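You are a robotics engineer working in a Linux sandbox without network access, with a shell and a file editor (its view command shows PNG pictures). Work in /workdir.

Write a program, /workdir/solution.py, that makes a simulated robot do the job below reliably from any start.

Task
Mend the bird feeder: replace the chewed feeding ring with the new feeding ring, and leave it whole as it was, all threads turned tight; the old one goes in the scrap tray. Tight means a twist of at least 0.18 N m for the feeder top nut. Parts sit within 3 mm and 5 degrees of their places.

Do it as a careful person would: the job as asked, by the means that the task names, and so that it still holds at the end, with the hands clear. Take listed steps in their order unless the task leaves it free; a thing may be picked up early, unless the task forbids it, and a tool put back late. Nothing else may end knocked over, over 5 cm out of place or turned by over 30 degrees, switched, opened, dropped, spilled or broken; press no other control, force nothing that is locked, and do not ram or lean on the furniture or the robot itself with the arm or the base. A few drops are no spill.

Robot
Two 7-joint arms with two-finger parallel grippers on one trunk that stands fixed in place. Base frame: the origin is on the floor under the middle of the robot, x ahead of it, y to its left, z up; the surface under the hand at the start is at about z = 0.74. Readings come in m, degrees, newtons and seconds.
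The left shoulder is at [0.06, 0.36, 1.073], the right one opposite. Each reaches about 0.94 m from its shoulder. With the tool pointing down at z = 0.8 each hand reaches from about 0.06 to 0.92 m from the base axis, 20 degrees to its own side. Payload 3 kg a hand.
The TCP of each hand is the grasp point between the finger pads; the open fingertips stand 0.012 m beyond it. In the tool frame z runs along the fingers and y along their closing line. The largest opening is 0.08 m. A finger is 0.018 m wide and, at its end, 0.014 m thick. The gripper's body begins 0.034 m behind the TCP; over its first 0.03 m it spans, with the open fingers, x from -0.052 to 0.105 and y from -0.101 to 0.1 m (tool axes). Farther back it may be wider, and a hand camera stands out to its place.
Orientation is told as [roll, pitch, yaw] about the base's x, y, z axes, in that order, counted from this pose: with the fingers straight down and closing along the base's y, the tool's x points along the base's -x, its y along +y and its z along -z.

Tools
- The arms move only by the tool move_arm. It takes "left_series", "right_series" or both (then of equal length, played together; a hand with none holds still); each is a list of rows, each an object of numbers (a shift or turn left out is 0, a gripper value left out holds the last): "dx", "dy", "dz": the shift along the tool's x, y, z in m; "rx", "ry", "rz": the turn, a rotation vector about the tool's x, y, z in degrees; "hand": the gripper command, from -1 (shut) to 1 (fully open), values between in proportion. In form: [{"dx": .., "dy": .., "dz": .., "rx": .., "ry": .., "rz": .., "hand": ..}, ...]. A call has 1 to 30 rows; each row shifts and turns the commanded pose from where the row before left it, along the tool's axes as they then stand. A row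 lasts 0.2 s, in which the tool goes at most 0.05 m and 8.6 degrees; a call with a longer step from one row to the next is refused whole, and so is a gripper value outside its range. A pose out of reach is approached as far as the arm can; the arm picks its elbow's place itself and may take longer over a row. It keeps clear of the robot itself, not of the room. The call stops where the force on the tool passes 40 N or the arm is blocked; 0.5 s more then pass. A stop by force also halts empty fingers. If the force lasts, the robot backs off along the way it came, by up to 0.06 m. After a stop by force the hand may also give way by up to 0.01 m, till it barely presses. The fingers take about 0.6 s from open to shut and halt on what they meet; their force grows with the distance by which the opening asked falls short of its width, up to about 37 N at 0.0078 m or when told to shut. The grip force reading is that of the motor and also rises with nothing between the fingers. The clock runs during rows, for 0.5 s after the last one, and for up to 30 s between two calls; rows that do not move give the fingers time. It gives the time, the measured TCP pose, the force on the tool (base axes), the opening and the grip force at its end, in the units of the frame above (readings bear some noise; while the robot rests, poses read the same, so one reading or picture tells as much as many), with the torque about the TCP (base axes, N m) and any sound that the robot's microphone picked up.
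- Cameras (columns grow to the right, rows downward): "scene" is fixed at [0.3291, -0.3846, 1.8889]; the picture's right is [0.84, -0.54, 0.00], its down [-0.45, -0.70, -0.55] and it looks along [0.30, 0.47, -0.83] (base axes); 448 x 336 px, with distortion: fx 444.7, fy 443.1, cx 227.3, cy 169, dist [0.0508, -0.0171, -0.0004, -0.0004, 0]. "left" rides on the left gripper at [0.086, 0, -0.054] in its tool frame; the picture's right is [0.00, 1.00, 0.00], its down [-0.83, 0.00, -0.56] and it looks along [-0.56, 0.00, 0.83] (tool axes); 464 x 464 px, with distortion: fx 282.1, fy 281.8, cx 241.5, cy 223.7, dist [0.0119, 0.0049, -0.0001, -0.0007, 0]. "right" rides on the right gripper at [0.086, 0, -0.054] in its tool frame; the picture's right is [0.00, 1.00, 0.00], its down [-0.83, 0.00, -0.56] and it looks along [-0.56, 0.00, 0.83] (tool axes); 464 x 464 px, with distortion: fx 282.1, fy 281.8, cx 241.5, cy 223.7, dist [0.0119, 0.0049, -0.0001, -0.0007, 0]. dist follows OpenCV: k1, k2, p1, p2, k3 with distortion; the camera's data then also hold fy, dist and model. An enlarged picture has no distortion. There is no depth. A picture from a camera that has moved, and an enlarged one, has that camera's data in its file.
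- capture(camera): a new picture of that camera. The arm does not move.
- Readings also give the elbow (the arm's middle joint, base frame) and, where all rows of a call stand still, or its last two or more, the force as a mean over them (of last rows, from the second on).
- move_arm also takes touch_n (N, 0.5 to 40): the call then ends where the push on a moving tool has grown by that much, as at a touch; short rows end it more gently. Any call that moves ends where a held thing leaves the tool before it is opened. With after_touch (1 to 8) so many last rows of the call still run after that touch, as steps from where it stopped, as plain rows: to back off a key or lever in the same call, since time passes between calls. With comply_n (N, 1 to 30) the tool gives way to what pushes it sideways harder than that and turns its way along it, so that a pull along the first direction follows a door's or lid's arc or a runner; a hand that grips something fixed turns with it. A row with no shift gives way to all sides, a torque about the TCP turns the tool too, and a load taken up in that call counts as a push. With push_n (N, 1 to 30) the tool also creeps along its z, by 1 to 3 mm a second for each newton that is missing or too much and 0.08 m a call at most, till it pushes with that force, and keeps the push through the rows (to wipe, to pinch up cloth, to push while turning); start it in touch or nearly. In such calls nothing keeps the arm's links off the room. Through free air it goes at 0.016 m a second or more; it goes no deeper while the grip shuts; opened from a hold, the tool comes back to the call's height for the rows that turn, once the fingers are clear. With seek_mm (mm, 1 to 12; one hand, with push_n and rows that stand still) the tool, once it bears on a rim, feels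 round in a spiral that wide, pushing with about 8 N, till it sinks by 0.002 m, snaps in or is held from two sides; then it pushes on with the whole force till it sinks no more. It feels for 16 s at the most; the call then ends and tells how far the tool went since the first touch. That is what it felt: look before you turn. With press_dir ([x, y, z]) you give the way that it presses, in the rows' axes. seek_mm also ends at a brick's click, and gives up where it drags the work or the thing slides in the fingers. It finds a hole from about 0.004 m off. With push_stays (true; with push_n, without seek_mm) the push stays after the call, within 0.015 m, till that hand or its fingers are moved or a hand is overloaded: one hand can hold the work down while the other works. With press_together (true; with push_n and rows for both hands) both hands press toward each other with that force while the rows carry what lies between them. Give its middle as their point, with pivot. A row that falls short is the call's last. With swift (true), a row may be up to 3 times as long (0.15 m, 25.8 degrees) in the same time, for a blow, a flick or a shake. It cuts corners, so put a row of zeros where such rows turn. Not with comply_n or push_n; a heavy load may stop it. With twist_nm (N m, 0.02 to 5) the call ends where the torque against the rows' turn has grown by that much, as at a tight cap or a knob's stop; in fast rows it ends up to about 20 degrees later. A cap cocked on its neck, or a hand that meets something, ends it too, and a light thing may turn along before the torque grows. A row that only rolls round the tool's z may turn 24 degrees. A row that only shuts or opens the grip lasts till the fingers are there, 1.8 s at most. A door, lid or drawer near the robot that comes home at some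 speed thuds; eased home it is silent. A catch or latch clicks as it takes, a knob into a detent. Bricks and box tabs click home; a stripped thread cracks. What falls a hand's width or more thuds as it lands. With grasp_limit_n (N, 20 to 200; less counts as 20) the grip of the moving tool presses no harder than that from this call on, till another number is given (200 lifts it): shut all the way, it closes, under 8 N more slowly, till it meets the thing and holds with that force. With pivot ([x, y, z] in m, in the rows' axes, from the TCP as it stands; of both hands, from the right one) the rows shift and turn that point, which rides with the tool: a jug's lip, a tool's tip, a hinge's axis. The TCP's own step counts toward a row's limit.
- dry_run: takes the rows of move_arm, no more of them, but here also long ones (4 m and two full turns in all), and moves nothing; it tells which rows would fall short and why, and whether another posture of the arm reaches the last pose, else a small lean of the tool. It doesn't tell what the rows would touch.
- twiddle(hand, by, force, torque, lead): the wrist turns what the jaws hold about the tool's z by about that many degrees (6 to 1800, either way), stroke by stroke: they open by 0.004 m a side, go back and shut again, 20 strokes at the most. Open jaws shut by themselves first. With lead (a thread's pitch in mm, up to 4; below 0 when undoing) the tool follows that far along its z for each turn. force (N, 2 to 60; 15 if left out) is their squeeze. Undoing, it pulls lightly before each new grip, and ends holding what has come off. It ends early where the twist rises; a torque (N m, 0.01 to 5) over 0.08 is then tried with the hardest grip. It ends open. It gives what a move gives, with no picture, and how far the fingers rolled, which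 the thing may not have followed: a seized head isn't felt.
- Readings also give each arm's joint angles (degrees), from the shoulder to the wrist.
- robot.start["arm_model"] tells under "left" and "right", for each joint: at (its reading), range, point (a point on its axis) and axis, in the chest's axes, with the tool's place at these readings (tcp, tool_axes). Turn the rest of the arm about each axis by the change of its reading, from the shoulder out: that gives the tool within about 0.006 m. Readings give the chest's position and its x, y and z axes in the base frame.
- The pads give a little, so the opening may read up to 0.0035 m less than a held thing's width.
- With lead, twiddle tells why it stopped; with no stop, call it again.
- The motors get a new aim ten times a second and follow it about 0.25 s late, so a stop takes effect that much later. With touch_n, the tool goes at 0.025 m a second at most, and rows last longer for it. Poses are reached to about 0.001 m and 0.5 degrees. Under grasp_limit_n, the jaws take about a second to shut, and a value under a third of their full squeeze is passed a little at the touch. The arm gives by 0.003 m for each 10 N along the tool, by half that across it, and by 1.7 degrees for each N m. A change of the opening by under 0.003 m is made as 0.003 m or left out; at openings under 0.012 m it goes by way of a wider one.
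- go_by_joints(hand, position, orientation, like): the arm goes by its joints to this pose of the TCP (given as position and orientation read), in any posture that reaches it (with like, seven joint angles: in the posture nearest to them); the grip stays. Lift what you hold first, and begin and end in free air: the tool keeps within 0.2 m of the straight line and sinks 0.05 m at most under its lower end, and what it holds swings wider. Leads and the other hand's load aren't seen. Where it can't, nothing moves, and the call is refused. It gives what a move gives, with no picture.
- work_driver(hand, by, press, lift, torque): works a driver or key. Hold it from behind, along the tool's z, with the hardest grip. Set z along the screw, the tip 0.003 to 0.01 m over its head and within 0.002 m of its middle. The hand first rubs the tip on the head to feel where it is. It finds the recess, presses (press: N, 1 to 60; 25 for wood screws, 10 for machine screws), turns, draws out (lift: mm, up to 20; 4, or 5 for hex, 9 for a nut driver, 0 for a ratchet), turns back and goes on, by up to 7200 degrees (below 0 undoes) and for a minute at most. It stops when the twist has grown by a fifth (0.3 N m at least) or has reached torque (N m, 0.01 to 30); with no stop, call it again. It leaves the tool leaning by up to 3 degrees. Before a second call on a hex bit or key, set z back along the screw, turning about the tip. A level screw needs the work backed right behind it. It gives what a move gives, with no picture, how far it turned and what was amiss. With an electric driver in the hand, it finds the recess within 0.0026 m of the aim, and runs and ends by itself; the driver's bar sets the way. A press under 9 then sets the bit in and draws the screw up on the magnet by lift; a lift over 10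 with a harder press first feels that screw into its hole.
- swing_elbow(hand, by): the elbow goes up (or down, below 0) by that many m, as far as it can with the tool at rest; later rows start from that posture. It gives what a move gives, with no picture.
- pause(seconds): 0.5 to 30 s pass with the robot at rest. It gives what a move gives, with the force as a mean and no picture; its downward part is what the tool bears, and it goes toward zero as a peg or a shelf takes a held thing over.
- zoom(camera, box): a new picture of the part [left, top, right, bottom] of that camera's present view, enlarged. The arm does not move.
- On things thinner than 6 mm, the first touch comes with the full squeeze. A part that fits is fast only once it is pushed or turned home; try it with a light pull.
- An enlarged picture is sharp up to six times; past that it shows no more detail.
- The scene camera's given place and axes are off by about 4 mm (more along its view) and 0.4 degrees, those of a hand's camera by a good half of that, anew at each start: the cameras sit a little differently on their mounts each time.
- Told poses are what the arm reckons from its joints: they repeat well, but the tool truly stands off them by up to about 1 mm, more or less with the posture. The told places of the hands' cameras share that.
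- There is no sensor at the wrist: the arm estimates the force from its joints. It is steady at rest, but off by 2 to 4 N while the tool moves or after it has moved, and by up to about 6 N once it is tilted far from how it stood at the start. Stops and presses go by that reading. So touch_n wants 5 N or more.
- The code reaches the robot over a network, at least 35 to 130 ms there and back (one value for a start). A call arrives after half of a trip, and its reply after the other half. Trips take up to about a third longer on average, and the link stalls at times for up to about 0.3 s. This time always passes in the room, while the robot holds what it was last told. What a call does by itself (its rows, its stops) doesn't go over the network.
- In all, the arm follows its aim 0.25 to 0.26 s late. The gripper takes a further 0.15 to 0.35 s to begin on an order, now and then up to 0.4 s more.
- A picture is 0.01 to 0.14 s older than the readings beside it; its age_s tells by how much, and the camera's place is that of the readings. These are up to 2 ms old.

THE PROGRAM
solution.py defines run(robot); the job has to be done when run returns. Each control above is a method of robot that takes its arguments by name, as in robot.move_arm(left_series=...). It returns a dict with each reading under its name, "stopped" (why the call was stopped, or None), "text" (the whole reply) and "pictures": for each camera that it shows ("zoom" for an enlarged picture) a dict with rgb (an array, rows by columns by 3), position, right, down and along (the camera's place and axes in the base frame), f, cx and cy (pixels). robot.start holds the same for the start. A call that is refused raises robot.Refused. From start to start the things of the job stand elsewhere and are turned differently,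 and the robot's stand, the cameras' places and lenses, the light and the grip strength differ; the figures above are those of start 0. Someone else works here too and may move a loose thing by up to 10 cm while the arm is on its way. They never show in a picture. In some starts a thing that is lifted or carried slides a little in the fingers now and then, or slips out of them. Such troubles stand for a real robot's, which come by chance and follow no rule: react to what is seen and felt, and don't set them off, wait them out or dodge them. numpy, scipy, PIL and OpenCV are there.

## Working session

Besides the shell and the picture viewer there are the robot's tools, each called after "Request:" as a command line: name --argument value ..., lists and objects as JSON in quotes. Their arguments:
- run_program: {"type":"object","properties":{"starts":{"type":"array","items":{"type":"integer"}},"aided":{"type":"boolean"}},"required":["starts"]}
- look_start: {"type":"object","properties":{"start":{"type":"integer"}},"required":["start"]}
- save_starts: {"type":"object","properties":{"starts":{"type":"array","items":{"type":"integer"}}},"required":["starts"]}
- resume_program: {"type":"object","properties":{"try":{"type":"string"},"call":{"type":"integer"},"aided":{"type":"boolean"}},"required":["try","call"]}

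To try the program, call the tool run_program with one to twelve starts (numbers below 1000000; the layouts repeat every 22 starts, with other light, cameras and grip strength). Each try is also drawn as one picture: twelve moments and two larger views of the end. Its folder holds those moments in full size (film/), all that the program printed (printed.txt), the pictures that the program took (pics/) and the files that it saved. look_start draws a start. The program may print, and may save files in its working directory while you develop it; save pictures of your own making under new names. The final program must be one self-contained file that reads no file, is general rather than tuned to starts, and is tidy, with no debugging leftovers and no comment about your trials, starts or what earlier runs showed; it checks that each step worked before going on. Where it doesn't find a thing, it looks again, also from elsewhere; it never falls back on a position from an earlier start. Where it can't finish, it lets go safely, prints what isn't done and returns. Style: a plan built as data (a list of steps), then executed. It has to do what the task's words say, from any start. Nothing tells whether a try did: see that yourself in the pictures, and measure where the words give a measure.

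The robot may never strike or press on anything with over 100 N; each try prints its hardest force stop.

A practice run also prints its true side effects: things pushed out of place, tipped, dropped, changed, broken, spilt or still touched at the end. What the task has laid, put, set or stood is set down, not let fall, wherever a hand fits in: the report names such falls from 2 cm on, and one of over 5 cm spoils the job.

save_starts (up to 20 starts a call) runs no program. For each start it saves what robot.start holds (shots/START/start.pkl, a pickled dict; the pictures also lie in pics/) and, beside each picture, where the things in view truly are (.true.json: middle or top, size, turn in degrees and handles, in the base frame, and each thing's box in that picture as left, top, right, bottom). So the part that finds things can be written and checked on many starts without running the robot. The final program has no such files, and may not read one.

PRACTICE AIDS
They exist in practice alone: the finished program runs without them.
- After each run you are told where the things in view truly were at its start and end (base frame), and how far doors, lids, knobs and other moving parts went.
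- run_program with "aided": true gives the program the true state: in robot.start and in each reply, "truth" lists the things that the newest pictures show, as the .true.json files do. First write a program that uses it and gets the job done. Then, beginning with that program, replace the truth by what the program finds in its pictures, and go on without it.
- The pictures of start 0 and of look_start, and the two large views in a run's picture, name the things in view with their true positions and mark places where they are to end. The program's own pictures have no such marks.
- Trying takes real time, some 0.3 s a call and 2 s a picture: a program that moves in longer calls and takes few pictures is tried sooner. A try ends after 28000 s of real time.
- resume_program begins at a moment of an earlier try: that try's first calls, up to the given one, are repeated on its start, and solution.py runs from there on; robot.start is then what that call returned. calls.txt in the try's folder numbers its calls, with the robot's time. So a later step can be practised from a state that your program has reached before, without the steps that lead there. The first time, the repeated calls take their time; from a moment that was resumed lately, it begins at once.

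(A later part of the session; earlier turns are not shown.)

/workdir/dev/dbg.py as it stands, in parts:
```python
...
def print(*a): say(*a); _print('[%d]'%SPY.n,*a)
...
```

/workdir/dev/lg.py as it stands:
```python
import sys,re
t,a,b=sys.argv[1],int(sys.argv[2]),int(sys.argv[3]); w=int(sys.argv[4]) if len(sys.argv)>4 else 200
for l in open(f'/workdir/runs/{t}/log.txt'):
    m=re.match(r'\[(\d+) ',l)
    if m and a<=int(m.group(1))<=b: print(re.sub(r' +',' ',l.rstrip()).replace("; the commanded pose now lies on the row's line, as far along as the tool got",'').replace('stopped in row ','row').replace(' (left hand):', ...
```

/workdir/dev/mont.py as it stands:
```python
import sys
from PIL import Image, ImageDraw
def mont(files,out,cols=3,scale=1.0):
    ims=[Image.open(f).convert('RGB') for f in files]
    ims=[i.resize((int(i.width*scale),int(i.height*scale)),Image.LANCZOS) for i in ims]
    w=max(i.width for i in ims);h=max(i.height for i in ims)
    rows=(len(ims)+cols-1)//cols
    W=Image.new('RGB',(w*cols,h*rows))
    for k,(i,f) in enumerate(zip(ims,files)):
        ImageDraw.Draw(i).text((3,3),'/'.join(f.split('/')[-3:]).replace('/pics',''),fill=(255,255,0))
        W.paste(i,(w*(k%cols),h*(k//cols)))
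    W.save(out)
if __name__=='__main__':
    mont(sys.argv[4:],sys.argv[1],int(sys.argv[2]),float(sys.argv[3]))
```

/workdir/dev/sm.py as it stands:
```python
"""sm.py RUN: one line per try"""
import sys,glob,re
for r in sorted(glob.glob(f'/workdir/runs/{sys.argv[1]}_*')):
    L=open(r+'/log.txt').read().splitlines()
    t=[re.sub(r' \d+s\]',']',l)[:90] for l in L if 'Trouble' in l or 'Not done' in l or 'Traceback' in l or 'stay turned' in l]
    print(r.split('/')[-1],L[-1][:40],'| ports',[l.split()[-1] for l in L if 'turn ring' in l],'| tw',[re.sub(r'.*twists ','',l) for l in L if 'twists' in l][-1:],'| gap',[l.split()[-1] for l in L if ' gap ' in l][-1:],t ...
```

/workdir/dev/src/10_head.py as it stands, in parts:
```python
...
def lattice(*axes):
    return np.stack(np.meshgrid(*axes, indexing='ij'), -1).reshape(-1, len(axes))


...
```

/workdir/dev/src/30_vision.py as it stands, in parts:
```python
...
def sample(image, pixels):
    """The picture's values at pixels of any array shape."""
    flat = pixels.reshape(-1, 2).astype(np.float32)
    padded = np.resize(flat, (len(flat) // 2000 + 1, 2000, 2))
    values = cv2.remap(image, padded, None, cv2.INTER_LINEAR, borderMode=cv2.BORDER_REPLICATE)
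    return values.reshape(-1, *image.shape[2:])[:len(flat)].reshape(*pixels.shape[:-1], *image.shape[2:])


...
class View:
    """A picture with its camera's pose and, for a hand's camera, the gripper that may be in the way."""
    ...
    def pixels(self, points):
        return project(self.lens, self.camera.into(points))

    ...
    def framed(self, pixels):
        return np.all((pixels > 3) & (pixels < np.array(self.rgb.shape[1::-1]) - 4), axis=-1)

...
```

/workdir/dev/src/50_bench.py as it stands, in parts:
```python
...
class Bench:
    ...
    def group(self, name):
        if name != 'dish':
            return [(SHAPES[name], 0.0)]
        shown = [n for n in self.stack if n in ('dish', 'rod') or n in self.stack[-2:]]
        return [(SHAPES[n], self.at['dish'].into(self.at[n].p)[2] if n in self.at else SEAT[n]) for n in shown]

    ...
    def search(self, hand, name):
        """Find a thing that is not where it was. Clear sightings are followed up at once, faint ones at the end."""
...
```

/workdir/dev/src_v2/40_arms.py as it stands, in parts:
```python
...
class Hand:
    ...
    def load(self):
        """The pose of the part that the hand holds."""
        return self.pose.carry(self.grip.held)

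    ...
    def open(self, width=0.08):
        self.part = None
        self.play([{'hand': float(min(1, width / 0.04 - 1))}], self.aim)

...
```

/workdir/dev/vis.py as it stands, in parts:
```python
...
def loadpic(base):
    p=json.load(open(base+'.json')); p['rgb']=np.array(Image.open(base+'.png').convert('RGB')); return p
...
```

Request:
run_program --starts '[96,97,99,100,102,103,104,105,106,107,108,109]' --aided true

```text
start 96: the program ran to its end; ended at 619 s after 357 calls; force stops 0; side effects: none; picture: runs/053_start96/film.png
truly, at the start (base frame, m): bird feeder dish middle [0.682, 0.072, 0.821], turned -121.0 degrees; new feeding ring middle [0.73, 0.269, 0.758], turned -106.0 degrees; seed tube middle [0.682, 0.072, 0.816], turned -121.0 degrees; feeder roof middle [0.682, 0.072, 0.868], turned -121.0 degrees; feeder top nut middle [0.682, 0.072, 0.902], turned -121.0 degrees; chewed feeding ring middle [0.682, 0.072, 0.766], turned -121.0 degrees; feeder scrap top [0.7, -0.18, 0.744], turned -90.0 degrees; scrap tray middle [0.7, -0.18, 0.755], turned -90.0 degrees
truly, at the end (base frame, m): bird feeder dish middle [0.689, 0.07, 0.821], turned -120.0 degrees; new feeding ring middle [0.69, 0.07, 0.766], turned -118.0 degrees; seed tube middle [0.689, 0.07, 0.816], turned -120.0 degrees; feeder roof middle [0.69, 0.07, 0.868], turned -121.0 degrees; feeder top nut middle [0.689, 0.07, 0.902], turned -32.0 degrees; chewed feeding ring middle [0.702, -0.179, 0.762], turned -109.0 degrees; feeder scrap top [0.7, -0.18, 0.744], turned -90.0 degrees
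[357] The feeder is mended and the chewed ring is in the scrap tray.

start 97: the program ran to its end; ended at 777 s after 424 calls; force stops 0; side effects: none; picture: runs/053_start97/film.png
truly, at the start (base frame, m): bird feeder dish middle [0.701, 0.185, 0.822], turned -66.0 degrees; new feeding ring middle [0.672, 0.273, 0.766], turned -89.0 degrees; seed tube middle [0.701, 0.184, 0.817], turned -66.0 degrees; feeder roof middle [0.702, 0.183, 0.869], turned -66.0 degrees; feeder top nut middle [0.702, 0.184, 0.903], turned -66.0 degrees; chewed feeding ring middle [0.701, 0.185, 0.767], turned -66.0 degrees; feeder scrap top [0.75, -0.13, 0.744], turned -90.0 degrees; scrap tray middle [0.75, -0.13, 0.755], turned -90.0 degrees
truly, at the end (base frame, m): bird feeder dish middle [0.668, 0.133, 0.821], turned -16.0 degrees; new feeding ring middle [0.668, 0.133, 0.766], turned -18.0 degrees; seed tube middle [0.668, 0.133, 0.816], turned -10.0 degrees; feeder roof middle [0.668, 0.134, 0.868], turned -16.0 degrees; feeder top nut middle [0.668, 0.133, 0.902], turned 36.0 degrees; chewed feeding ring middle [0.751, -0.129, 0.762], turned -14.0 degrees; feeder scrap top [0.75, -0.13, 0.744], turned -90.0 degrees
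[201] Trouble: the new ring could not be set down.
[424] The feeder is mended and the chewed ring is in the scrap tray.

start 99: the program ran to its end; ended at 716 s after 404 calls; force stops 0; side effects: none; picture: runs/053_start99/film.png
truly, at the start (base frame, m): bird feeder dish middle [0.594, 0.129, 0.821], turned -106.0 degrees; new feeding ring middle [0.691, 0.298, 0.758], turned -91.0 degrees; seed tube middle [0.594, 0.129, 0.816], turned -106.0 degrees; feeder roof middle [0.594, 0.129, 0.868], turned -106.0 degrees; feeder top nut middle [0.594, 0.129, 0.902], turned -106.0 degrees; chewed feeding ring middle [0.594, 0.129, 0.766], turned -106.0 degrees; feeder scrap top [0.7, -0.23, 0.744], turned -90.0 degrees; scrap tray middle [0.7, -0.23, 0.755], turned -90.0 degrees
truly, at the end (base frame, m): bird feeder dish middle [0.591, 0.128, 0.821], turned -105.0 degrees; new feeding ring middle [0.591, 0.127, 0.766], turned -105.0 degrees; seed tube middle [0.591, 0.127, 0.816], turned -105.0 degrees; feeder roof middle [0.591, 0.127, 0.868], turned -105.0 degrees; feeder top nut middle [0.591, 0.128, 0.902], turned -144.0 degrees; chewed feeding ring middle [0.703, -0.23, 0.762], turned -105.0 degrees; feeder scrap top [0.7, -0.23, 0.744], turned -90.0 degrees
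[404] The feeder is mended and the chewed ring is in the scrap tray.

start 100: the program ran to its end; ended at 772 s after 471 calls; force stops 0; side effects: none; picture: runs/053_start100/film.png
truly, at the start (base frame, m): bird feeder dish middle [0.723, -0.044, 0.821], turned -114.0 degrees; new feeding ring middle [0.774, 0.275, 0.758], turned -87.0 degrees; seed tube middle [0.723, -0.044, 0.816], turned -114.0 degrees; feeder roof middle [0.723, -0.044, 0.868], turned -114.0 degrees; feeder top nut middle [0.723, -0.044, 0.902], turned -114.0 degrees; chewed feeding ring middle [0.723, -0.044, 0.766], turned -114.0 degrees; feeder scrap top [0.75, -0.28, 0.744], turned -90.0 degrees; scrap tray middle [0.75, -0.28, 0.755], turned -90.0 degrees
truly, at the end (base frame, m): bird feeder dish middle [0.724, -0.043, 0.821], turned -112.0 degrees; new feeding ring middle [0.724, -0.042, 0.766], turned -112.0 degrees; seed tube middle [0.724, -0.042, 0.816], turned -112.0 degrees; feeder roof middle [0.725, -0.043, 0.868], turned -52.0 degrees; feeder top nut middle [0.724, -0.043, 0.902], turned -29.0 degrees; chewed feeding ring middle [0.66, 0.39, 0.758], turned -114.0 degrees; feeder scrap top [0.75, -0.28, 0.744], turned -90.0 degrees
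[350] Trouble: the tray is nowhere to be seen.
[378] Trouble: the tray is nowhere to be seen.
[406] Trouble: the tray is nowhere to be seen.
[434] Trouble: the tray is nowhere to be seen.
[462] Trouble: the tray is nowhere to be seen.
[471] Not done: put the chewed ring in the scrap tray; check the feeder.

start 102: the program ran to its end; ended at 810 s after 442 calls; force stops 0; side effects: none; picture: runs/053_start102/film.png
truly, at the start (base frame, m): bird feeder dish middle [0.643, 0.38, 0.822], turned -79.0 degrees; new feeding ring middle [0.634, 0.473, 0.766], turned -70.0 degrees; seed tube middle [0.643, 0.38, 0.818], turned -79.0 degrees; feeder roof middle [0.643, 0.378, 0.869], turned -77.0 degrees; feeder top nut middle [0.643, 0.378, 0.903], turned -79.0 degrees; chewed feeding ring middle [0.643, 0.381, 0.768], turned -79.0 degrees; feeder scrap top [0.65, -0.08, 0.744], turned -90.0 degrees; scrap tray middle [0.65, -0.08, 0.755], turned -90.0 degrees
truly, at the end (base frame, m): bird feeder dish middle [0.64, 0.364, 0.821], turned -61.0 degrees; new feeding ring middle [0.639, 0.364, 0.766], turned -152.0 degrees; seed tube middle [0.639, 0.364, 0.816], turned -62.0 degrees; feeder roof middle [0.64, 0.364, 0.868], turned -77.0 degrees; feeder top nut middle [0.64, 0.364, 0.902], turned 165.0 degrees; chewed feeding ring middle [0.648, -0.08, 0.762], turned -41.0 degrees; feeder scrap top [0.65, -0.08, 0.744], turned -90.0 degrees; rack end middle [0.454, -0.8, 0.8], turned -90.0 degrees
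[59] Trouble: the nut is not between the fingers.
[442] The feeder is mended and the chewed ring is in the scrap tray.

start 103: the program ran to its end; ended at 644 s after 361 calls; force stops 0; side effects: none; picture: runs/053_start103/film.png
truly, at the start (base frame, m): bird feeder dish middle [0.71, 0.142, 0.821], turned -109.0 degrees; new feeding ring middle [0.784, 0.298, 0.758], turned -117.0 degrees; seed tube middle [0.71, 0.142, 0.816], turned -109.0 degrees; feeder roof middle [0.71, 0.142, 0.868], turned -109.0 degrees; feeder top nut middle [0.71, 0.142, 0.902], turned -109.0 degrees; chewed feeding ring middle [0.71, 0.142, 0.766], turned -109.0 degrees; feeder scrap top [0.75, -0.23, 0.744], turned -90.0 degrees; scrap tray middle [0.75, -0.23, 0.755], turned -90.0 degrees
truly, at the end (base frame, m): bird feeder dish middle [0.711, 0.141, 0.821], turned -109.0 degrees; new feeding ring middle [0.711, 0.14, 0.766], turned -110.0 degrees; seed tube middle [0.712, 0.14, 0.816], turned -109.0 degrees; feeder roof middle [0.711, 0.14, 0.868], turned -109.0 degrees; feeder top nut middle [0.711, 0.141, 0.902], turned -130.0 degrees; chewed feeding ring middle [0.753, -0.229, 0.762], turned -129.0 degrees; feeder scrap top [0.75, -0.23, 0.744], turned -90.0 degrees
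[361] The feeder is mended and the chewed ring is in the scrap tray.

start 104: the program ran to its end; ended at 678 s after 383 calls; force stops 0; side effects: none; picture: runs/053_start104/film.png
truly, at the start (base frame, m): bird feeder dish middle [0.739, 0.073, 0.821], turned -99.0 degrees; new feeding ring middle [0.794, 0.398, 0.758], turned -99.0 degrees; seed tube middle [0.739, 0.073, 0.816], turned -99.0 degrees; feeder roof middle [0.739, 0.073, 0.868], turned -99.0 degrees; feeder top nut middle [0.739, 0.073, 0.902], turned -99.0 degrees; chewed feeding ring middle [0.739, 0.073, 0.766], turned -99.0 degrees; feeder scrap top [0.75, -0.13, 0.744], turned -90.0 degrees; scrap tray middle [0.75, -0.13, 0.755], turned -90.0 degrees
truly, at the end (base frame, m): bird feeder dish middle [0.741, 0.069, 0.821], turned -100.0 degrees; new feeding ring middle [0.742, 0.068, 0.766], turned -98.0 degrees; seed tube middle [0.742, 0.068, 0.816], turned -100.0 degrees; feeder roof middle [0.741, 0.069, 0.868], turned -61.0 degrees; feeder top nut middle [0.741, 0.069, 0.902], turned 15.0 degrees; chewed feeding ring middle [0.748, -0.128, 0.762], turned -114.0 degrees; feeder scrap top [0.75, -0.13, 0.744], turned -90.0 degrees
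[269] Trouble: the nut slipped out of the fingers.
[383] The feeder is mended and the chewed ring is in the scrap tray.

start 105: the program ran to its end; ended at 705 s after 386 calls; force stops 0; side effects: none; picture: runs/053_start105/film.png
truly, at the start (base frame, m): bird feeder dish middle [0.524, 0.045, 0.821], turned -124.0 degrees; new feeding ring middle [0.653, 0.344, 0.758], turned -99.0 degrees; seed tube middle [0.524, 0.045, 0.816], turned -124.0 degrees; feeder roof middle [0.524, 0.045, 0.868], turned -124.0 degrees; feeder top nut middle [0.524, 0.045, 0.902], turned -124.0 degrees; chewed feeding ring middle [0.524, 0.045, 0.766], turned -124.0 degrees; feeder scrap top [0.65, -0.23, 0.744], turned -90.0 degrees; scrap tray middle [0.65, -0.23, 0.755], turned -90.0 degrees; bird feeder leaflet middle [0.891, 0.173, 0.873], turned -82.0 degrees
truly, at the end (base frame, m): bird feeder dish middle [0.521, 0.041, 0.821], turned -124.0 degrees; new feeding ring middle [0.52, 0.041, 0.766], turned -124.0 degrees; seed tube middle [0.521, 0.041, 0.816], turned -104.0 degrees; feeder roof middle [0.521, 0.041, 0.868], turned -136.0 degrees; feeder top nut middle [0.521, 0.041, 0.902], turned 180.0 degrees; chewed feeding ring middle [0.653, -0.228, 0.762], turned -112.0 degrees; feeder scrap top [0.65, -0.23, 0.744], turned -90.0 degrees
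[348] Trouble: the old ring slipped out of the fingers.
[386] The feeder is mended and the chewed ring is in the scrap tray.

start 106: the program ran to its end; ended at 643 s after 361 calls; force stops 0; side effects: none; picture: runs/053_start106/film.png
truly, at the start (base frame, m): bird feeder dish middle [0.684, 0.13, 0.821], turned -159.0 degrees; new feeding ring middle [0.85, 0.2, 0.758], turned -112.0 degrees; seed tube middle [0.684, 0.13, 0.816], turned -159.0 degrees; feeder roof middle [0.684, 0.13, 0.868], turned -159.0 degrees; feeder top nut middle [0.684, 0.13, 0.902], turned -159.0 degrees; chewed feeding ring middle [0.684, 0.13, 0.766], turned -159.0 degrees; feeder scrap top [0.75, -0.18, 0.744], turned -90.0 degrees; scrap tray middle [0.75, -0.18, 0.755], turned -90.0 degrees
truly, at the end (base frame, m): bird feeder dish middle [0.69, 0.129, 0.821], turned -158.0 degrees; new feeding ring middle [0.689, 0.129, 0.766], turned -69.0 degrees; seed tube middle [0.689, 0.129, 0.816], turned -160.0 degrees; feeder roof middle [0.689, 0.129, 0.868], turned -155.0 degrees; feeder top nut middle [0.69, 0.129, 0.902], turned -67.0 degrees; chewed feeding ring middle [0.75, -0.179, 0.762], turned -150.0 degrees; feeder scrap top [0.75, -0.18, 0.744], turned -90.0 degrees
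[361] The feeder is mended and the chewed ring is in the scrap tray.

start 107: the program ran to its end; ended at 646 s after 357 calls; force stops 0; side effects: none; picture: runs/053_start107/film.png
truly, at the start (base frame, m): bird feeder dish middle [0.731, 0.122, 0.821], turned -84.0 degrees; new feeding ring middle [0.79, 0.454, 0.758], turned -84.0 degrees; seed tube middle [0.731, 0.122, 0.816], turned -84.0 degrees; feeder roof middle [0.731, 0.122, 0.868], turned -84.0 degrees; feeder top nut middle [0.731, 0.122, 0.902], turned -84.0 degrees; chewed feeding ring middle [0.731, 0.122, 0.766], turned -84.0 degrees; feeder scrap top [0.7, -0.13, 0.744], turned -90.0 degrees; scrap tray middle [0.7, -0.13, 0.755], turned -90.0 degrees
truly, at the end (base frame, m): bird feeder dish middle [0.733, 0.121, 0.821], turned -84.0 degrees; new feeding ring middle [0.732, 0.121, 0.766], turned -86.0 degrees; seed tube middle [0.733, 0.121, 0.816], turned -83.0 degrees; feeder roof middle [0.733, 0.12, 0.868], turned -105.0 degrees; feeder top nut middle [0.733, 0.121, 0.902], turned 3.0 degrees; chewed feeding ring middle [0.7, -0.129, 0.762], turned -83.0 degrees; feeder scrap top [0.7, -0.13, 0.744], turned -90.0 degrees
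[357] The feeder is mended and the chewed ring is in the scrap tray.

start 108: the program ran to its end; ended at 648 s after 371 calls; force stops 0; side effects: none; picture: runs/053_start108/film.png
truly, at the start (base frame, m): bird feeder dish middle [0.665, 0.083, 0.821], turned -114.0 degrees; new feeding ring middle [0.775, 0.295, 0.758], turned -99.0 degrees; seed tube middle [0.665, 0.083, 0.816], turned -114.0 degrees; feeder roof middle [0.665, 0.083, 0.868], turned -114.0 degrees; feeder top nut middle [0.665, 0.083, 0.902], turned -114.0 degrees; chewed feeding ring middle [0.665, 0.083, 0.766], turned -114.0 degrees; feeder scrap top [0.65, -0.18, 0.744], turned -90.0 degrees; scrap tray middle [0.65, -0.18, 0.755], turned -90.0 degrees; bird feeder leaflet middle [0.945, 0.178, 0.873], turned -93.0 degrees
truly, at the end (base frame, m): bird feeder dish middle [0.665, 0.081, 0.821], turned -113.0 degrees; new feeding ring middle [0.664, 0.08, 0.766], turned -115.0 degrees; seed tube middle [0.664, 0.08, 0.816], turned -114.0 degrees; feeder roof middle [0.665, 0.08, 0.868], turned -113.0 degrees; feeder top nut middle [0.665, 0.081, 0.902], turned -3.0 degrees; chewed feeding ring middle [0.65, -0.178, 0.762], turned -113.0 degrees; feeder scrap top [0.65, -0.18, 0.744], turned -90.0 degrees
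[371] The feeder is mended and the chewed ring is in the scrap tray.

start 109: the program ran to its end; ended at 664 s after 387 calls; force stops 0; side effects: none; picture: runs/053_start109/film.png
truly, at the start (base frame, m): bird feeder dish middle [0.66, 0.131, 0.821], turned -68.0 degrees; new feeding ring middle [0.576, 0.362, 0.758], turned -79.0 degrees; seed tube middle [0.66, 0.131, 0.816], turned -68.0 degrees; feeder roof middle [0.66, 0.131, 0.868], turned -68.0 degrees; feeder top nut middle [0.66, 0.131, 0.902], turned -68.0 degrees; chewed feeding ring middle [0.66, 0.131, 0.766], turned -68.0 degrees; feeder scrap top [0.75, -0.08, 0.744], turned -90.0 degrees; scrap tray middle [0.75, -0.08, 0.755], turned -90.0 degrees
truly, at the end (base frame, m): bird feeder dish middle [0.656, 0.131, 0.821], turned -67.0 degrees; new feeding ring middle [0.656, 0.13, 0.766], turned -66.0 degrees; seed tube middle [0.656, 0.131, 0.816], turned -68.0 degrees; feeder roof middle [0.656, 0.131, 0.868], turned -67.0 degrees; feeder top nut middle [0.656, 0.131, 0.902], turned 0.0 degrees; chewed feeding ring middle [0.748, -0.079, 0.762], turned -37.0 degrees; feeder scrap top [0.75, -0.08, 0.744], turned -90.0 degrees
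[387] The feeder is mended and the chewed ring is in the scrap tray.
```

```bash
cd /workdir/dev; python sm.py 053; python lg.py 053_start100 1 32 220; python lg.py 053_start100 305 382 220
```

```text
053_start100 [471 772s] Not done: put the chewed ring | ports ['-24', '-1'] | tw ['[0.25 0.45 0.52] -0.13'] | gap ['0.28'] ['[350] Trouble: the tray is nowhere to be seen.', '[378] Trouble: the tray is nowhere to be seen.', '[406] Trouble: the tray is nowhere to be seen.', '[434] Trouble: the tray is nowhere to be seen.', '[462] Trouble: the tray is nowhere to be seen.', '[471] Not done: put the chewed ring in the scrap tray; check the feeder.']
053_start102 [442 810s] The feeder is mended and the  | ports ['11', '0'] | tw ['[0.22 0.28 0.34 0.37 0.41] -0.12'] | gap ['0.14'] ['[59] Trouble: the nut is not between the fingers.']
053_start103 [361 644s] The feeder is mended and the  | ports ['12', '-1'] | tw ['[0.25 0.53 0.46] 0.06'] | gap ['-0.48'] []
053_start104 [383 678s] The feeder is mended and the  | ports ['21', '0'] | tw ['[0.25 0.45 0.46] 0.04'] | gap ['-0.27'] ['[269] Trouble: the nut slipped out of the fingers.']
053_start105 [386 705s] The feeder is mended and the  | ports ['-23', '0'] | tw ['[0.25 0.2  0.19 0.36 0.47] 0.08'] | gap ['0.31'] ['[348] Trouble: the old ring slipped out of the fingers.']
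053_start106 [361 643s] The feeder is mended and the  | ports ['43', '0'] | tw ['[0.25 0.31 0.43 0.47] 0.18'] | gap ['0.02'] []
053_start107 [357 646s] The feeder is mended and the  | ports ['0'] | tw ['[0.25 0.45 0.61] -0.22'] | gap ['0.02'] []
053_start108 [371 648s] The feeder is mended and the  | ports ['17', '1'] | tw ['[0.25 0.24 0.39 0.39] 0.16'] | gap ['0.01'] []
053_start109 [387 664s] The feeder is mended and the  | ports ['43', '3', '0'] | tw ['[0.22 0.24 0.37 0.25 0.29 0.33 0.44 0.35 0.41 0.2  0.24] -0.2'] | gap ['0.39'] []
053_start96 [357 619s] The feeder is mended and the  | ports ['-2'] | tw ['[0.25 0.28 0.37 0.29 0.43 0.43] 0.01'] | gap ['0.20'] []
053_start97 [424 777s] The feeder is mended and the  | ports ['40', '1'] | tw ['[0.25 0.12 0.23 0.24 0.28 0.55 0.46] -0.06'] | gap ['0.54'] ['[201] Trouble: the new ring could not be set down.']
053_start99 [404 716s] The feeder is mended and the  | ports ['-4', '0'] | tw ['[0.25 0.23 0.22 0.24 0.24 0.36 0.26 0.26 0.38 0.32 0.36] 0.06'] | gap ['0.21'] []
[22 26s] found dish [ 0.7247 -0.0443 0.7404] lean 0.0 (8, np.float64(3.97)) err [ 1.7 -0.3 -0. ] tilt 0 yaw -114.0
[22 26s] found new ring [0.7782 0.2754 0.7372] lean 0.0 (6, np.float64(3.26)) err [ 4.2 0.4 -2.8] tilt 0 yaw -87.0
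[22 26s] found tray [0.9873 0.2388 0.7402] lean 0.0 (1, np.float64(0.52)) err [237.3 518.8 0.2] tilt 0 yaw -90.0 (stale)
[22 26s] joints left [ -1. -46. -22. 103. -17. 59. -8.] [ 26. 6. 5. 157. 1. 71. 28.]
[22 26s] joints right [ -3. -45. -17. 111. -13. 59. -7.] [ 18. 7. 11. 157. 5. 67. 25.]
[22 26s] STEP check the camera on the feeder cpu 24
[30 62s] exam roof left cam [ 0.3 -0.5 -0.3] [ 0.7236 -0.044 0.8468] axis [-0.0003 0.002 1. ] lean 0.1 [('0', 0.85, 0.83)] err [0.5 0.1 0.8] tilt 0 yaw -114.0
[30 62s] joints left [ 34. 28. -30. 51. 4. 40. -70.] [ 47. 55. -6. 102. 80. 78. 97.]
[30 62s] STEP unscrew the nut cpu 26
[32 69s] seen dish [ 0.7231 -0.0439 0.7408] lean 0.3 0.85/0.91 err [0.4 0.3 0.4] tilt 0 yaw -114.0
[308 534s] mv l [ 0.7246 -0.0426 0.9075] yaw -240 d [-0.5 -0.9 0.2] F [-4.3 -0.9 4.5] T [ 0.26 -0.32 -0.09] w 0.0266 {'push_n': 6}
[311 539s] seen roof [ 0.7246 -0.0428 0.8468] lean 0.1 0.87/0.85 err [0.6 0.2 0.8] tilt 0 yaw -51.0
[311 539s] seen nut [ 0.7241 -0.0429 0.8928] lean 0.2 0.70/0.75 0.70/0.76 0.72/0.74 err [0.1 0.1 0.8] tilt 0 yaw 173.0
[311 539s] gap 2.09
[314 546s] mv l [ 0.7253 -0.0425 0.9063] yaw -196 d [1.2 0.4 0.4] F [-0.3 0.6 7.2] T [-0.1 -0.17 -0.15] w 0.0266 {'push_n': 6}
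[315 548s] mv l [ 0.7248 -0.0434 0.9061] yaw -240 d [ 0.7 -0.5 0.4] F [-4. 3.9 16.2] T [-0.02 -0.05 -0.18] w 0.0266 {'push_n': 15, 'twist_nm': 0.25}
[315 548s] twists [-0.05] -0.13
[317 553s] mv l [ 0.724 -0.0433 0.8972] yaw 90 d [-0.1 -0.4 -8.5] F [-0.4 0.6 0.4] T [ 0.01 -0.17 -0.13] w 0.0416
[318 553s] seen roof [ 0.7251 -0.0429 0.8467] lean 0.1 0.86/0.80 err [1.1 0.1 0.7] tilt 0 yaw -52.0
[318 553s] seen nut [ 0.7247 -0.0424 0.8913] lean 0.1 0.75/0.72 0.76/0.72 0.75/0.72 err [0.7 0.6 0.3] tilt 0 yaw -157.0
[318 553s] gap 0.60
[321 562s] mv l [ 0.7244 -0.0425 0.9051] yaw -10 d [-0.3 -0.1 0.1] F [-8. 4.9 15.4] T [-0.08 -0.13 -0.12] w 0.0253 {'push_n': 15, 'twist_nm': 0.25}
[321 562s] twists [0.01] -0.13
[322 567s] mv l [ 0.7245 -0.0427 0.9048] yaw -110 d [-0.2 -0.3 0.2] F [-7. 3.6 13.6] T [-0.09 -0.12 -0.1 ] w 0.0253 {'push_n': 15, 'twist_nm': 0.25}
[322 567s] twists [0.03] -0.13
[323 569s] mv l [ 0.7245 -0.0427 0.9048] yaw -131 d [-0.2 -0.3 0.5] F [0.1 0.4 0.9] T [-0.08 -0.03 -0.24] w 0.0253 {'push_n': 15, 'twist_nm': 0.25} row5 TWIST;
[323 569s] twists [0.25] -0.13
[324 570s] mv l [ 0.7245 -0.0427 0.9048] yaw -135 d [-0. -0. 0.] F [-4. 0.6 10.8] T [ 0.07 -0.15 0.32] w 0.0253 {'push_n': 15}
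[324 570s] twists [0.25 0.45] -0.13
[325 571s] mv l [ 0.7246 -0.0427 0.9048] yaw -139 d [ 0.1 -0. 0. ] F [-6.8 4.9 15.6] T [-0.17 -0.21 0.39] w 0.0253 {'push_n': 15}
[325 571s] twists [0.25 0.45 0.52] -0.13
[326 572s] mv l [ 0.7246 -0.0427 0.9048] yaw -142 d [ 0.1 -0. 0. ] F [-5.4 3.6 14.8] T [0.03 0.09 0.49] w 0.0253 {'push_n': 15}
[328 574s] seen roof [ 0.7254 -0.0434 0.8467] lean 0.1 0.82/0.99 err [ 0.5 -0.3 0.7] tilt 0 yaw -52.0
[328 574s] seen nut [ 0.7254 -0.0427 0.891 ] lean 0.1 0.75/0.86 0.74/0.85 0.69/0.86 err [1.4 0.2 1. ] tilt 0 yaw -29.0
[328 574s] gap 0.28
[329 576s] mv l [ 0.7255 -0.0423 0.9663] yaw -143 d [ 1. 0.4 -8.5] F [-2.9 1. 0.4] T [ 0.02 -0.36 -0.15] w 0.0422
[329 576s] joints left [ 12. 41. -20. 56. -32. 36. -199.] [ 43. 60. 36. 99. 17. 74. 116.]
[329 576s] STEP put the chewed ring in the scrap tray cpu 52
[329 576s] way old ring left tilt 0 yaw 0 lean 0 lands 0
[332 582s] seen old ring [0.6604 0.3894 0.7402] lean 0.3 0.84/0.77 err [0.4 0.4 0.2] tilt 0 yaw -111.0
[334 586s] mv l [0.6606 0.3897 0.7654] yaw 0 d [-0.4 -0.5 -0.1] F [-2.1 1.2 4. ] T [ 0.02 -0.36 -0.02] w 0.08 {'touch_n': 9}
[336 589s] mv l [0.6602 0.3897 0.7773] yaw 0 d [-0.8 -0.5 -0.2] F [-3.2 -0.2 -0.9] T [ 0.14 -0.46 -0.21] w 0.0566 {'touch_n': 12}
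[337 589s] held old ring off [0.4 0. 1.1] tilt 0.1 0.67/0.75 0.67/0.75 err [0.5 0.7 0.4] tilt 0 yaw -111.0
[338 589s] seen tray None None 0.00/1.00
[339 589s] sighted tray None
[342 597s] sighted tray None
[344 599s] sighted tray None
[346 602s] sighted tray None
[348 605s] sighted tray None
[350 607s] sighted tray None
[350 607s] Trouble: the tray is nowhere to be seen.
[350 607s] spot old ring [0.66 0.39 0.7408]
[352 611s] held old ring off [-0.1 0.1 0. ] tilt 0.1 0.71/0.78 err [0.7 0.4 0.7] tilt 0 yaw -111.0
[353 613s] mv l [0.6602 0.3897 0.7741] yaw 0 d [ 0.3 -0.8 0.1] F [-2.6 0.9 2.6] T [-0.02 -0.44 -0.12] w 0.0566 {'touch_n': 8}
[354 615s] mv l [0.661 0.3896 0.7651] yaw 0 d [ 1.1 -0.9 8.5] F [-1. 1.1 1.6] T [-0.04 -0.19 -0.05] w 0.0566 {'touch_n': 6} row8 TOUCH
[354 615s] lowered old ring -0.7
[358 620s] seen old ring [0.6607 0.3906 0.7403] lean 0.3 0.84/0.80 err [0.7 0.7 0.3] tilt 0 yaw -111.0
[358 620s] way old ring left tilt 0 yaw 0 lean 0 lands 0
[360 621s] seen old ring [0.6608 0.3905 0.7404] lean 0.2 0.83/0.79 err [0.7 0.6 0.4] tilt 0 yaw -111.0
[362 624s] mv l [0.6608 0.3911 0.7666] yaw 0 d [-0.8 0.8 -0.5] F [-0.7 2.1 1.5] T [-0.07 -0.18 -0.02] w 0.0797 {'touch_n': 9}
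[364 627s] mv l [0.6606 0.3908 0.7791] yaw 0 d [-1. 0.5 -0. ] F [-1.2 -0.1 0.4] T [ 0.11 -0.24 -0.23] w 0.0566 {'touch_n': 12}
[365 627s] held old ring off [ 0.2 0.1 -0.1] tilt 0.3 0.68/0.73 err [ 0.7 0.9 -0. ] tilt 0 yaw -111.0
[366 627s] seen tray None None 0.00/1.00
[367 627s] sighted tray None
[370 635s] sighted tray None
[372 637s] sighted tray None
[374 640s] sighted tray None
[376 643s] sighted tray None
[378 644s] sighted tray None
[378 644s] Trouble: the tray is nowhere to be seen.
[378 644s] spot old ring [0.66 0.39 0.7408]
[380 649s] held old ring off [-0.3 -0.2 0.1] tilt 0.1 0.77/0.75 err [0.9 0.7 0.5] tilt 1 yaw -112.0
[381 651s] mv l [0.6594 0.3908 0.7754] yaw 0 d [-0.7 0.7 0.4] F [-1.3 0.9 3.1] T [-0.11 -0.22 -0.01] w 0.0566 {'touch_n': 8}
[382 654s] mv l [0.6603 0.3906 0.7666] yaw 0 d [0.2 0.5 9. ] F [-2.2 1.6 2.2] T [-0.13 -0.32 -0.04] w 0.0566 {'touch_n': 6} row8 TOUCH
[382 654s] lowered old ring -0.4
```

View /workdir/runs/053_start100/film.png

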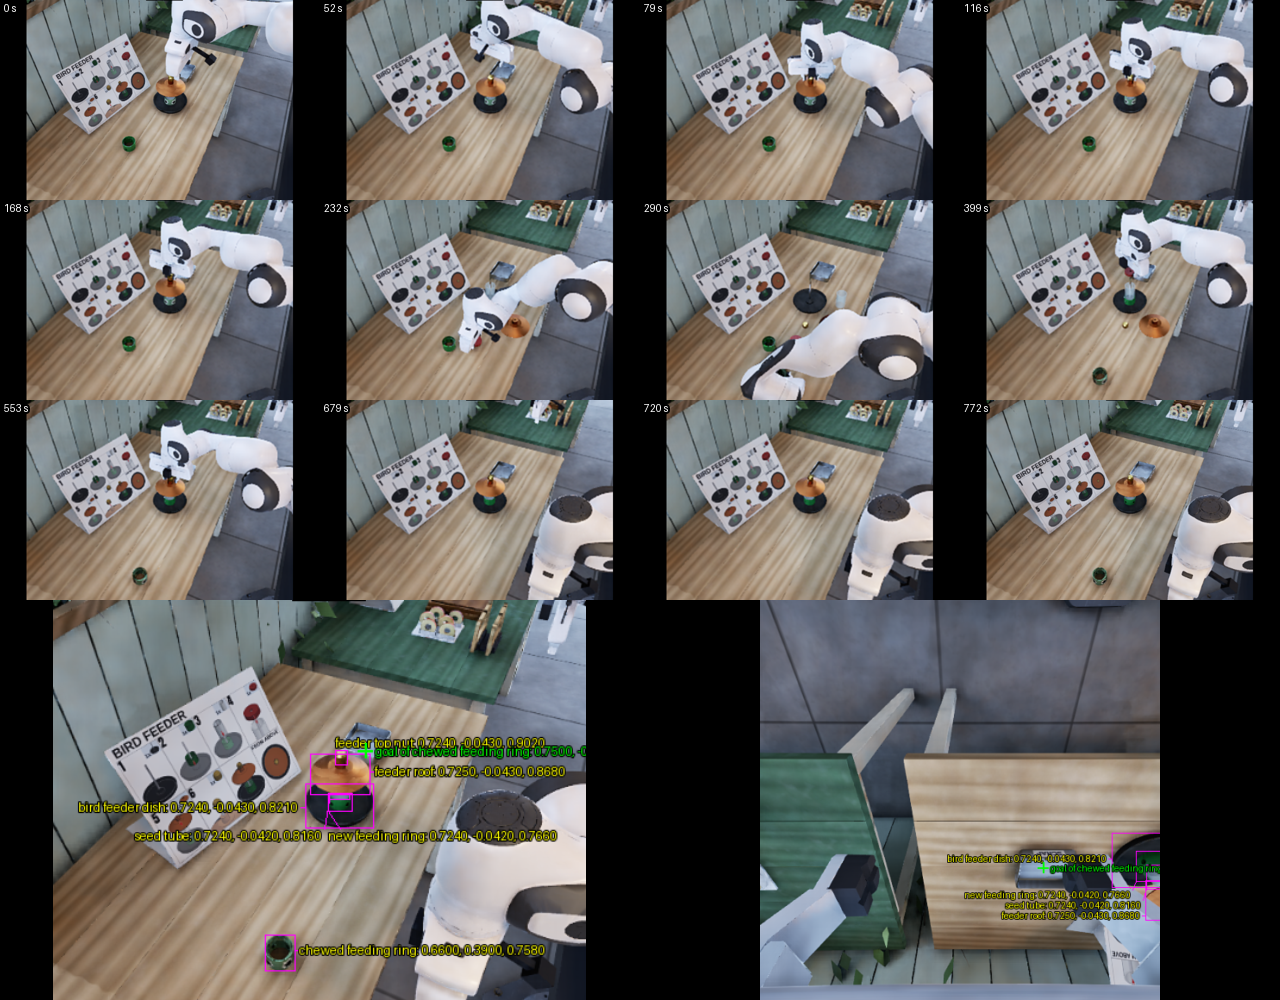

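```bash
cd /workdir/dev; cat t5.py; cat vis.py | head -40; ls ../runs/053_start100/pics | grep png | head -14; P=../runs/053_start100; python mont.py m.png 4 1 $(ls $P/pics/*.png | sed -n 4,12p) $P/map.png
```

```text
import re
from vis import *
def truth_of(n):
    T={}
    for f in glob.glob(f'/workdir/shots/{n%22}/pics/*.true.json'):
        j=json.load(open(f)); 
        for t in (j if isinstance(j,list) else j.get('things',j)): T[t['name']]=t
    return T
class B(Bench):
    def __init__(s): s.level=0.74; s.table=None; s.hands=[]; s.at={}; s.stack=['dish', 'rod', 'old ring', 'tube', 'collar', 'roof', 'nut']
for t in sys.argv[1:]:
    d='/workdir/runs/'+t; n=int(re.search(r'start(\d+)',t).group(1)); T=truth_of(n)
    fs=[f for f in sorted(glob.glob(d+'/pics/*.json')) if '/000' not in f][:9]
    views=[View(loadpic(f[:-5])) for f in fs]
    b=B(); b.table=Table(0.74,views[:8],[]); out=[t]
    for name,tn in (('dish','bird feeder dish'),('new ring','new feeding ring'),('tray','scrap tray')):
        c=np.array(T[tn]['centre'])
        S=[s for s in (b.spot_in(v,name,0) for v in views) if s]
        p=max(S,key=lambda s:s[0]+b.support(name,s[1],S))[1]; b.note(name,p)
        false=[round(b.support(name,s[1],S),2) for s in S if np.linalg.norm((s[1].p-c)[:2])>0.025]
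        out.append(f'{name} {np.round((p.p-c)[:2]*1000)} {b.support(name,p,S):.2f} false {max(false+[0])}')
    print(' | '.join(out),flush=True)
import glob,json,os,sys,pickle,time
from PIL import Image
for f in sorted(glob.glob('/workdir/dev/src/[1-6]*.py')): exec(compile(open(f).read(),f,'exec'))
np.set_printoptions(precision=4,suppress=True,linewidth=200)
def loadpic(base):
    p=json.load(open(base+'.json')); p['rgb']=np.array(Image.open(base+'.png').convert('RGB')); return p
def overlay(view,model,others=[],k=2,col=(0,255,255)):
    im=cv2.resize(view.rgb.astype(np.uint8),None,fx=k,fy=k,interpolation=cv2.INTER_CUBIC)
    pts,n=view.outline(model,others)
    for u in view.pixels(pts): cv2.circle(im,tuple(np.round(((u+0.5)*k-0.5)*4).astype(int).tolist()),4,col,-1,cv2.LINE_AA,2)
    return im
def sheet(ims,out,cols=3):
    h=max(i.shape[0] for i in ims);w=max(i.shape[1] for i in ims)
    W=np.zeros((h*((len(ims)+cols-1)//cols),w*cols,3),np.uint8)
    for k,i in enumerate(ims): W[h*(k//cols):h*(k//cols)+i.shape[0],w*(k%cols):w*(k%cols)+i.shape[1]]=i
    Image.fromarray(W).save(out)
def toolpose(d,h): return Pose(np.array(d[h+'_position']),Rotation.from_euler('xyz',d[h+'_orientation'],degrees=True).as_matrix()@FINGERS_DOWN)
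def NOTE(*a): pass
000_left.png
000_right.png
000_scene.png
006_right.png
008_right.png
010_right.png
013_right.png
016_left.png
019_left.png
021_left.png
023_left.png
026_scene.png
029_zoom.png
031_zoom.png
```

View /workdir/dev/m.png

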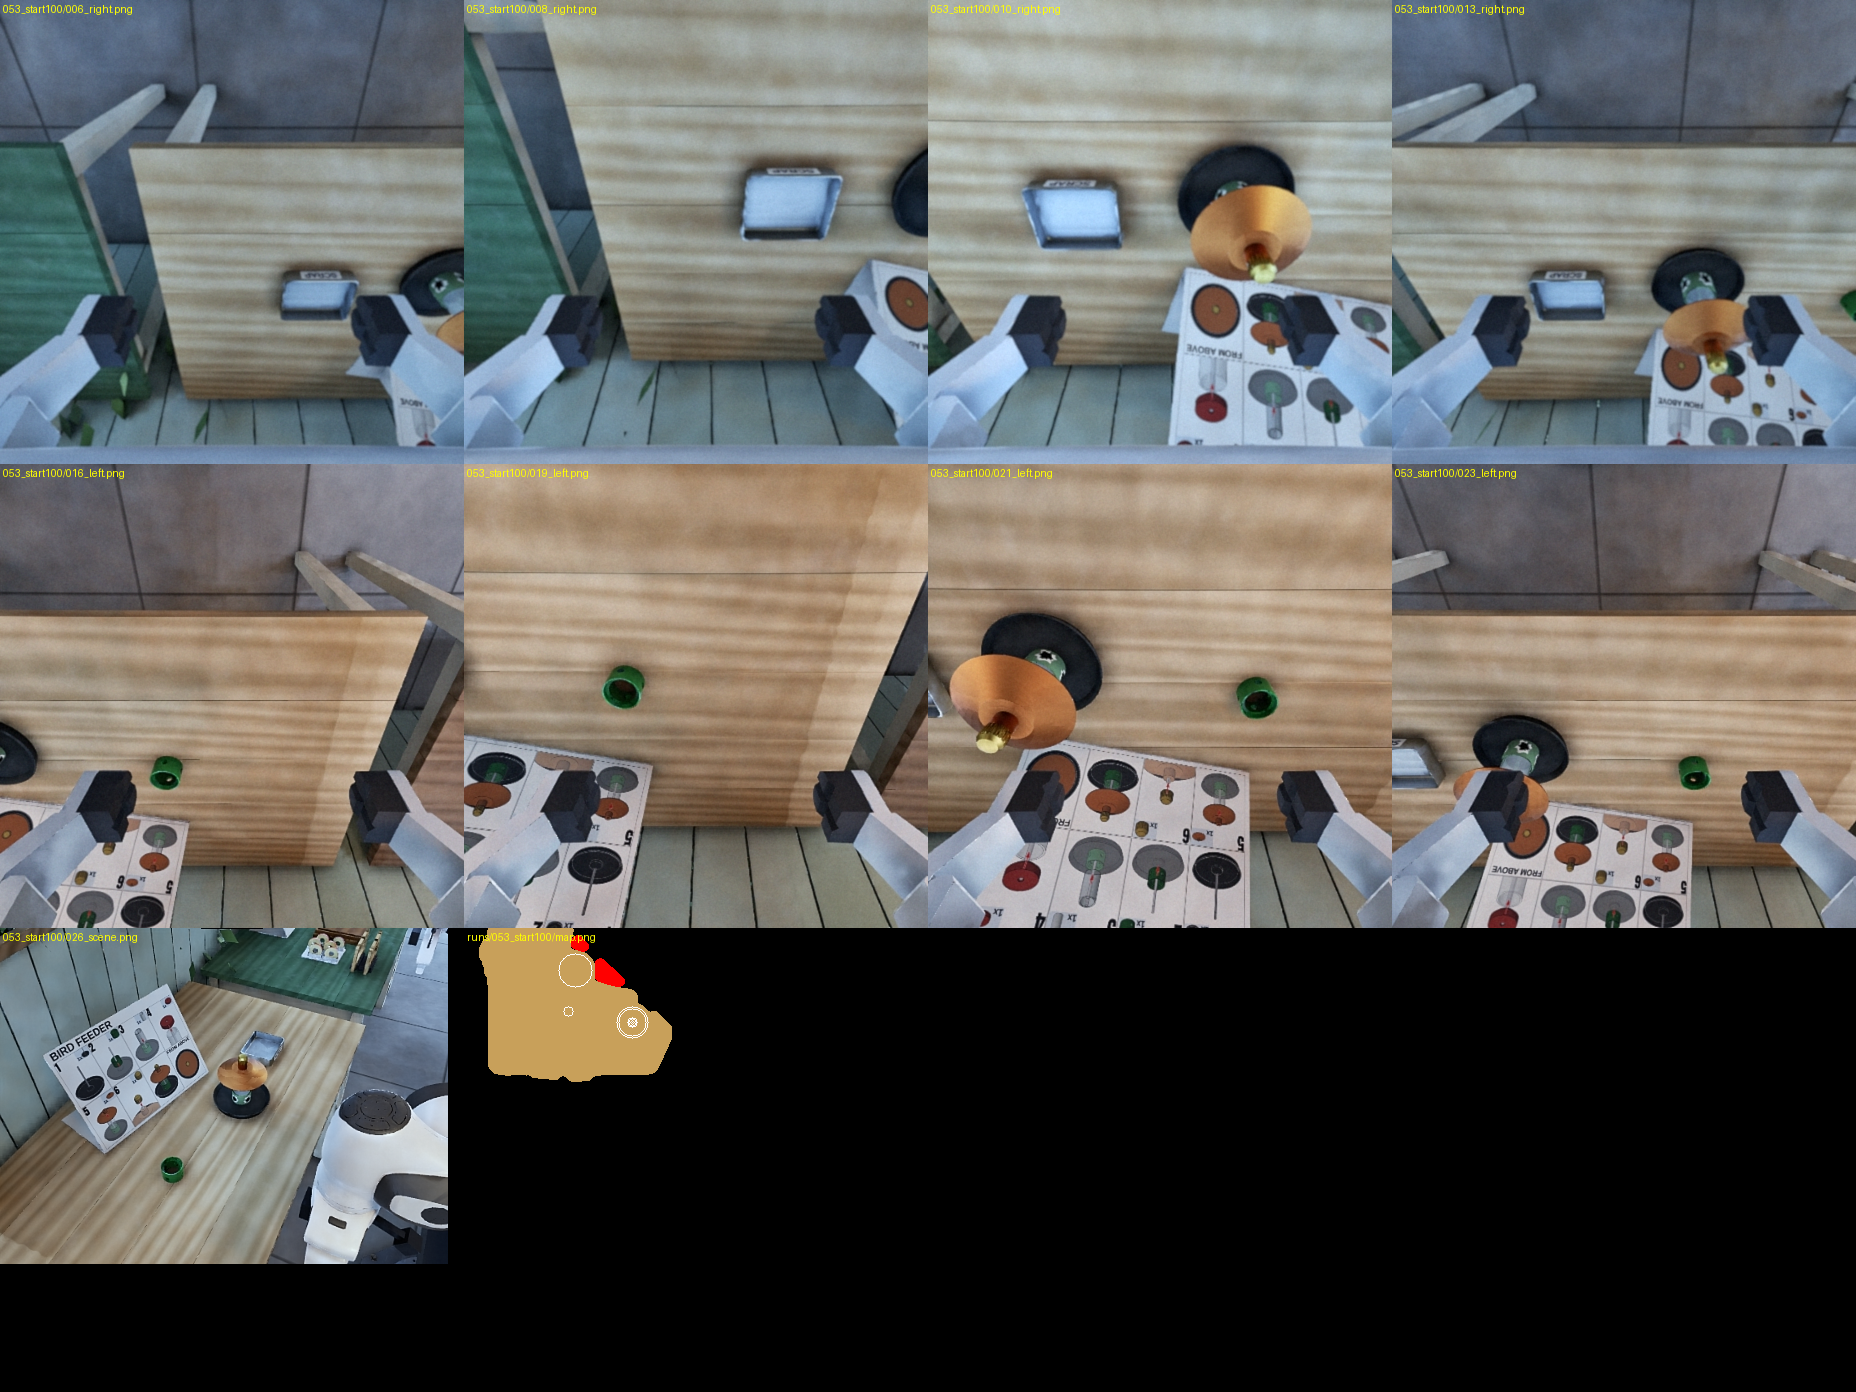

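```bash
cd /workdir/dev; cat > t15.py <<'E'
import re
from vis import *
seen={}
for d in sorted(glob.glob('/workdir/runs/*_start*')):
    n=int(re.search(r'start(\d+)',d).group(1))
    fs=[f for f in sorted(glob.glob(d+'/pics/*.json')) if '/000' not in f and 'true' not in f][:9]
    if [os.path.basename(f)[4:-5] for f in fs]==['right']*4+['left']*4+['scene']: seen[n]=(d,fs)
pickle.dump(seen,open('surveys.pkl','wb')); print(len(seen),sorted(seen))
spots=lattice(np.arange(0.45,0.8,0.01),np.arange(-0.45,0.45,0.01),[0.74])
rows=[]
for n,(d,fs) in sorted(seen.items()):
    c=[]
    for f in fs:
        v=View(loadpic(f[:-5])); px=v.pixels(spots); ok=v.framed(px)
        s=np.log(sample(v.rgb,px[ok])+1); c.append([np.median(s[:,0]-s[:,1]),np.median(s[:,2]-s[:,1]),np.exp(np.median(s[:,1]))])
    c=np.array(c); rows.append([n,*c[:4].mean(0),*c[4:8].mean(0),*c[8],*c[:4].std(0)[:2],*c[4:8].std(0)[:2]])
rows=np.array(rows); np.set_printoptions(precision=2)
print(rows); print(np.percentile(rows,[0,5,50,95,100],axis=0))
E
python t15.py
```

```text
90 [0, 1, 2, 3, 4, 5, 6, 7, 8, 9, 10, 11, 12, 13, 14, 15, 16, 17, 18, 19, 20, 21, 22, 23, 24, 25, 26, 27, 28, 29, 30, 31, 33, 34, 36, 37, 38, 44, 45, 46, 47, 48, 49, 50, 51, 53, 54, 57, 58, 62, 66, 67, 68, 69, 72, 73, 74, 76, 77, 78, 79, 81, 82, 83, 84, 85, 86, 87, 88, 89, 90, 91, 92, 93, 94, 95, 96, 97, 98, 99, 100, 101, 102, 103, 104, 105, 106, 107, 108, 109]
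[[  0.     0.13  -0.19 ...   0.     0.02   0.02]
 [  1.     0.03  -0.14 ...   0.     0.01   0.01]
 [  2.     0.05  -0.13 ...   0.01   0.     0.01]
 ...
 [107.     0.11  -0.12 ...   0.01   0.01   0.  ]
 [108.     0.07  -0.11 ...   0.     0.01   0.01]
 [109.     0.12  -0.18 ...   0.     0.01   0.01]]
[[  0.    -0.03  -0.31 111.64   0.05  -0.35  94.3   -0.05  -0.33  71.94   0.     0.     0.     0.  ]
 [  4.45   0.06  -0.27 123.98   0.08  -0.29 111.74  -0.02  -0.23 104.87   0.     0.     0.     0.  ]
 [ 52.     0.12  -0.18 145.76   0.14  -0.21 132.33   0.09  -0.16 139.24   0.     0.     0.01   0.01]
 [104.55   0.18  -0.12 181.27   0.21  -0.13 166.26   0.17   0.05 198.15   0.01   0.01   0.02   0.02]
 [109.     0.25  -0.04 226.19   0.24  -0.1  174.39   0.22   0.07 229.33   0.01   0.01   0.02   0.02]]
```

```bash
cd /workdir/dev; cat > t16.py <<'E'
import re
from vis import *
seen=pickle.load(open('surveys.pkl','rb'))
spots=lattice(np.arange(0.45,0.8,0.01),np.arange(-0.45,0.45,0.01),[0.74])
def col(views):
    colours=np.vstack([sample(v.rgb,v.pixels(spots))[v.framed(v.pixels(spots))] for v in views])+1
    w=colours[:,0]/colours[:,2]
    return np.median(colours[w>=np.median(w)],axis=0)
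rows=[]
for n,(d,fs) in sorted(seen.items()):
    V=[View(loadpic(f[:-5])) for f in fs]
    rows.append([col(V[:4]),col(V[4:8]),col(V[8:])])
rows=np.array(rows); np.set_printoptions(precision=2,threshold=100000)
print(np.median(rows,axis=0))
r=np.log(rows/rows[...,1:2])[...,[0,2]].reshape(len(rows),-1)
print(np.percentile(r,[0,5,50,95,100],axis=0))
ns=sorted(seen); sat=1-rows[...,2]/rows[...,0]
for c in range(3): print([(ns[i],round(sat[i,c],2),int(rows[i,c,1])) for i in np.argsort(sat[:,c])[[0,1,2,3,4,5,-3,-2,-1]]])
E
python t16.py | sed 's/np.float32//g'
```

```text
[[162.57 138.93 110.17]
 [153.54 125.76  96.61]
 [151.54 131.96 106.2 ]]
[[-0.   -0.35  0.1  -0.39 -0.04 -0.37]
 [ 0.08 -0.31  0.11 -0.33  0.04 -0.29]
 [ 0.15 -0.22  0.19 -0.25  0.15 -0.22]
 [ 0.21 -0.16  0.26 -0.17  0.24  0.01]
 [ 0.29 -0.08  0.28 -0.13  0.28  0.07]]
[(100, (0.07), 147), (58, (0.15), 191), (53, (0.17), 159), (91, (0.21), 164), (1, (0.21), 146), (2, (0.21), 161), (18, (0.41), 129), (69, (0.45), 123), (13, (0.46), 112)]
[(58, (0.21), 156), (108, (0.23), 158), (6, (0.23), 141), (66, (0.24), 168), (16, (0.25), 153), (85, (0.25), 146), (23, (0.46), 101), (9, (0.46), 112), (73, (0.46), 108)]
[(74, (-0.12), 207), (21, (-0.09), 190), (93, (-0.07), 206), (108, (-0.0), 185), (47, (0.05), 224), (72, (0.05), 170), (82, (0.41), 113), (88, (0.44), 109), (9, (0.48), 96)]
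```

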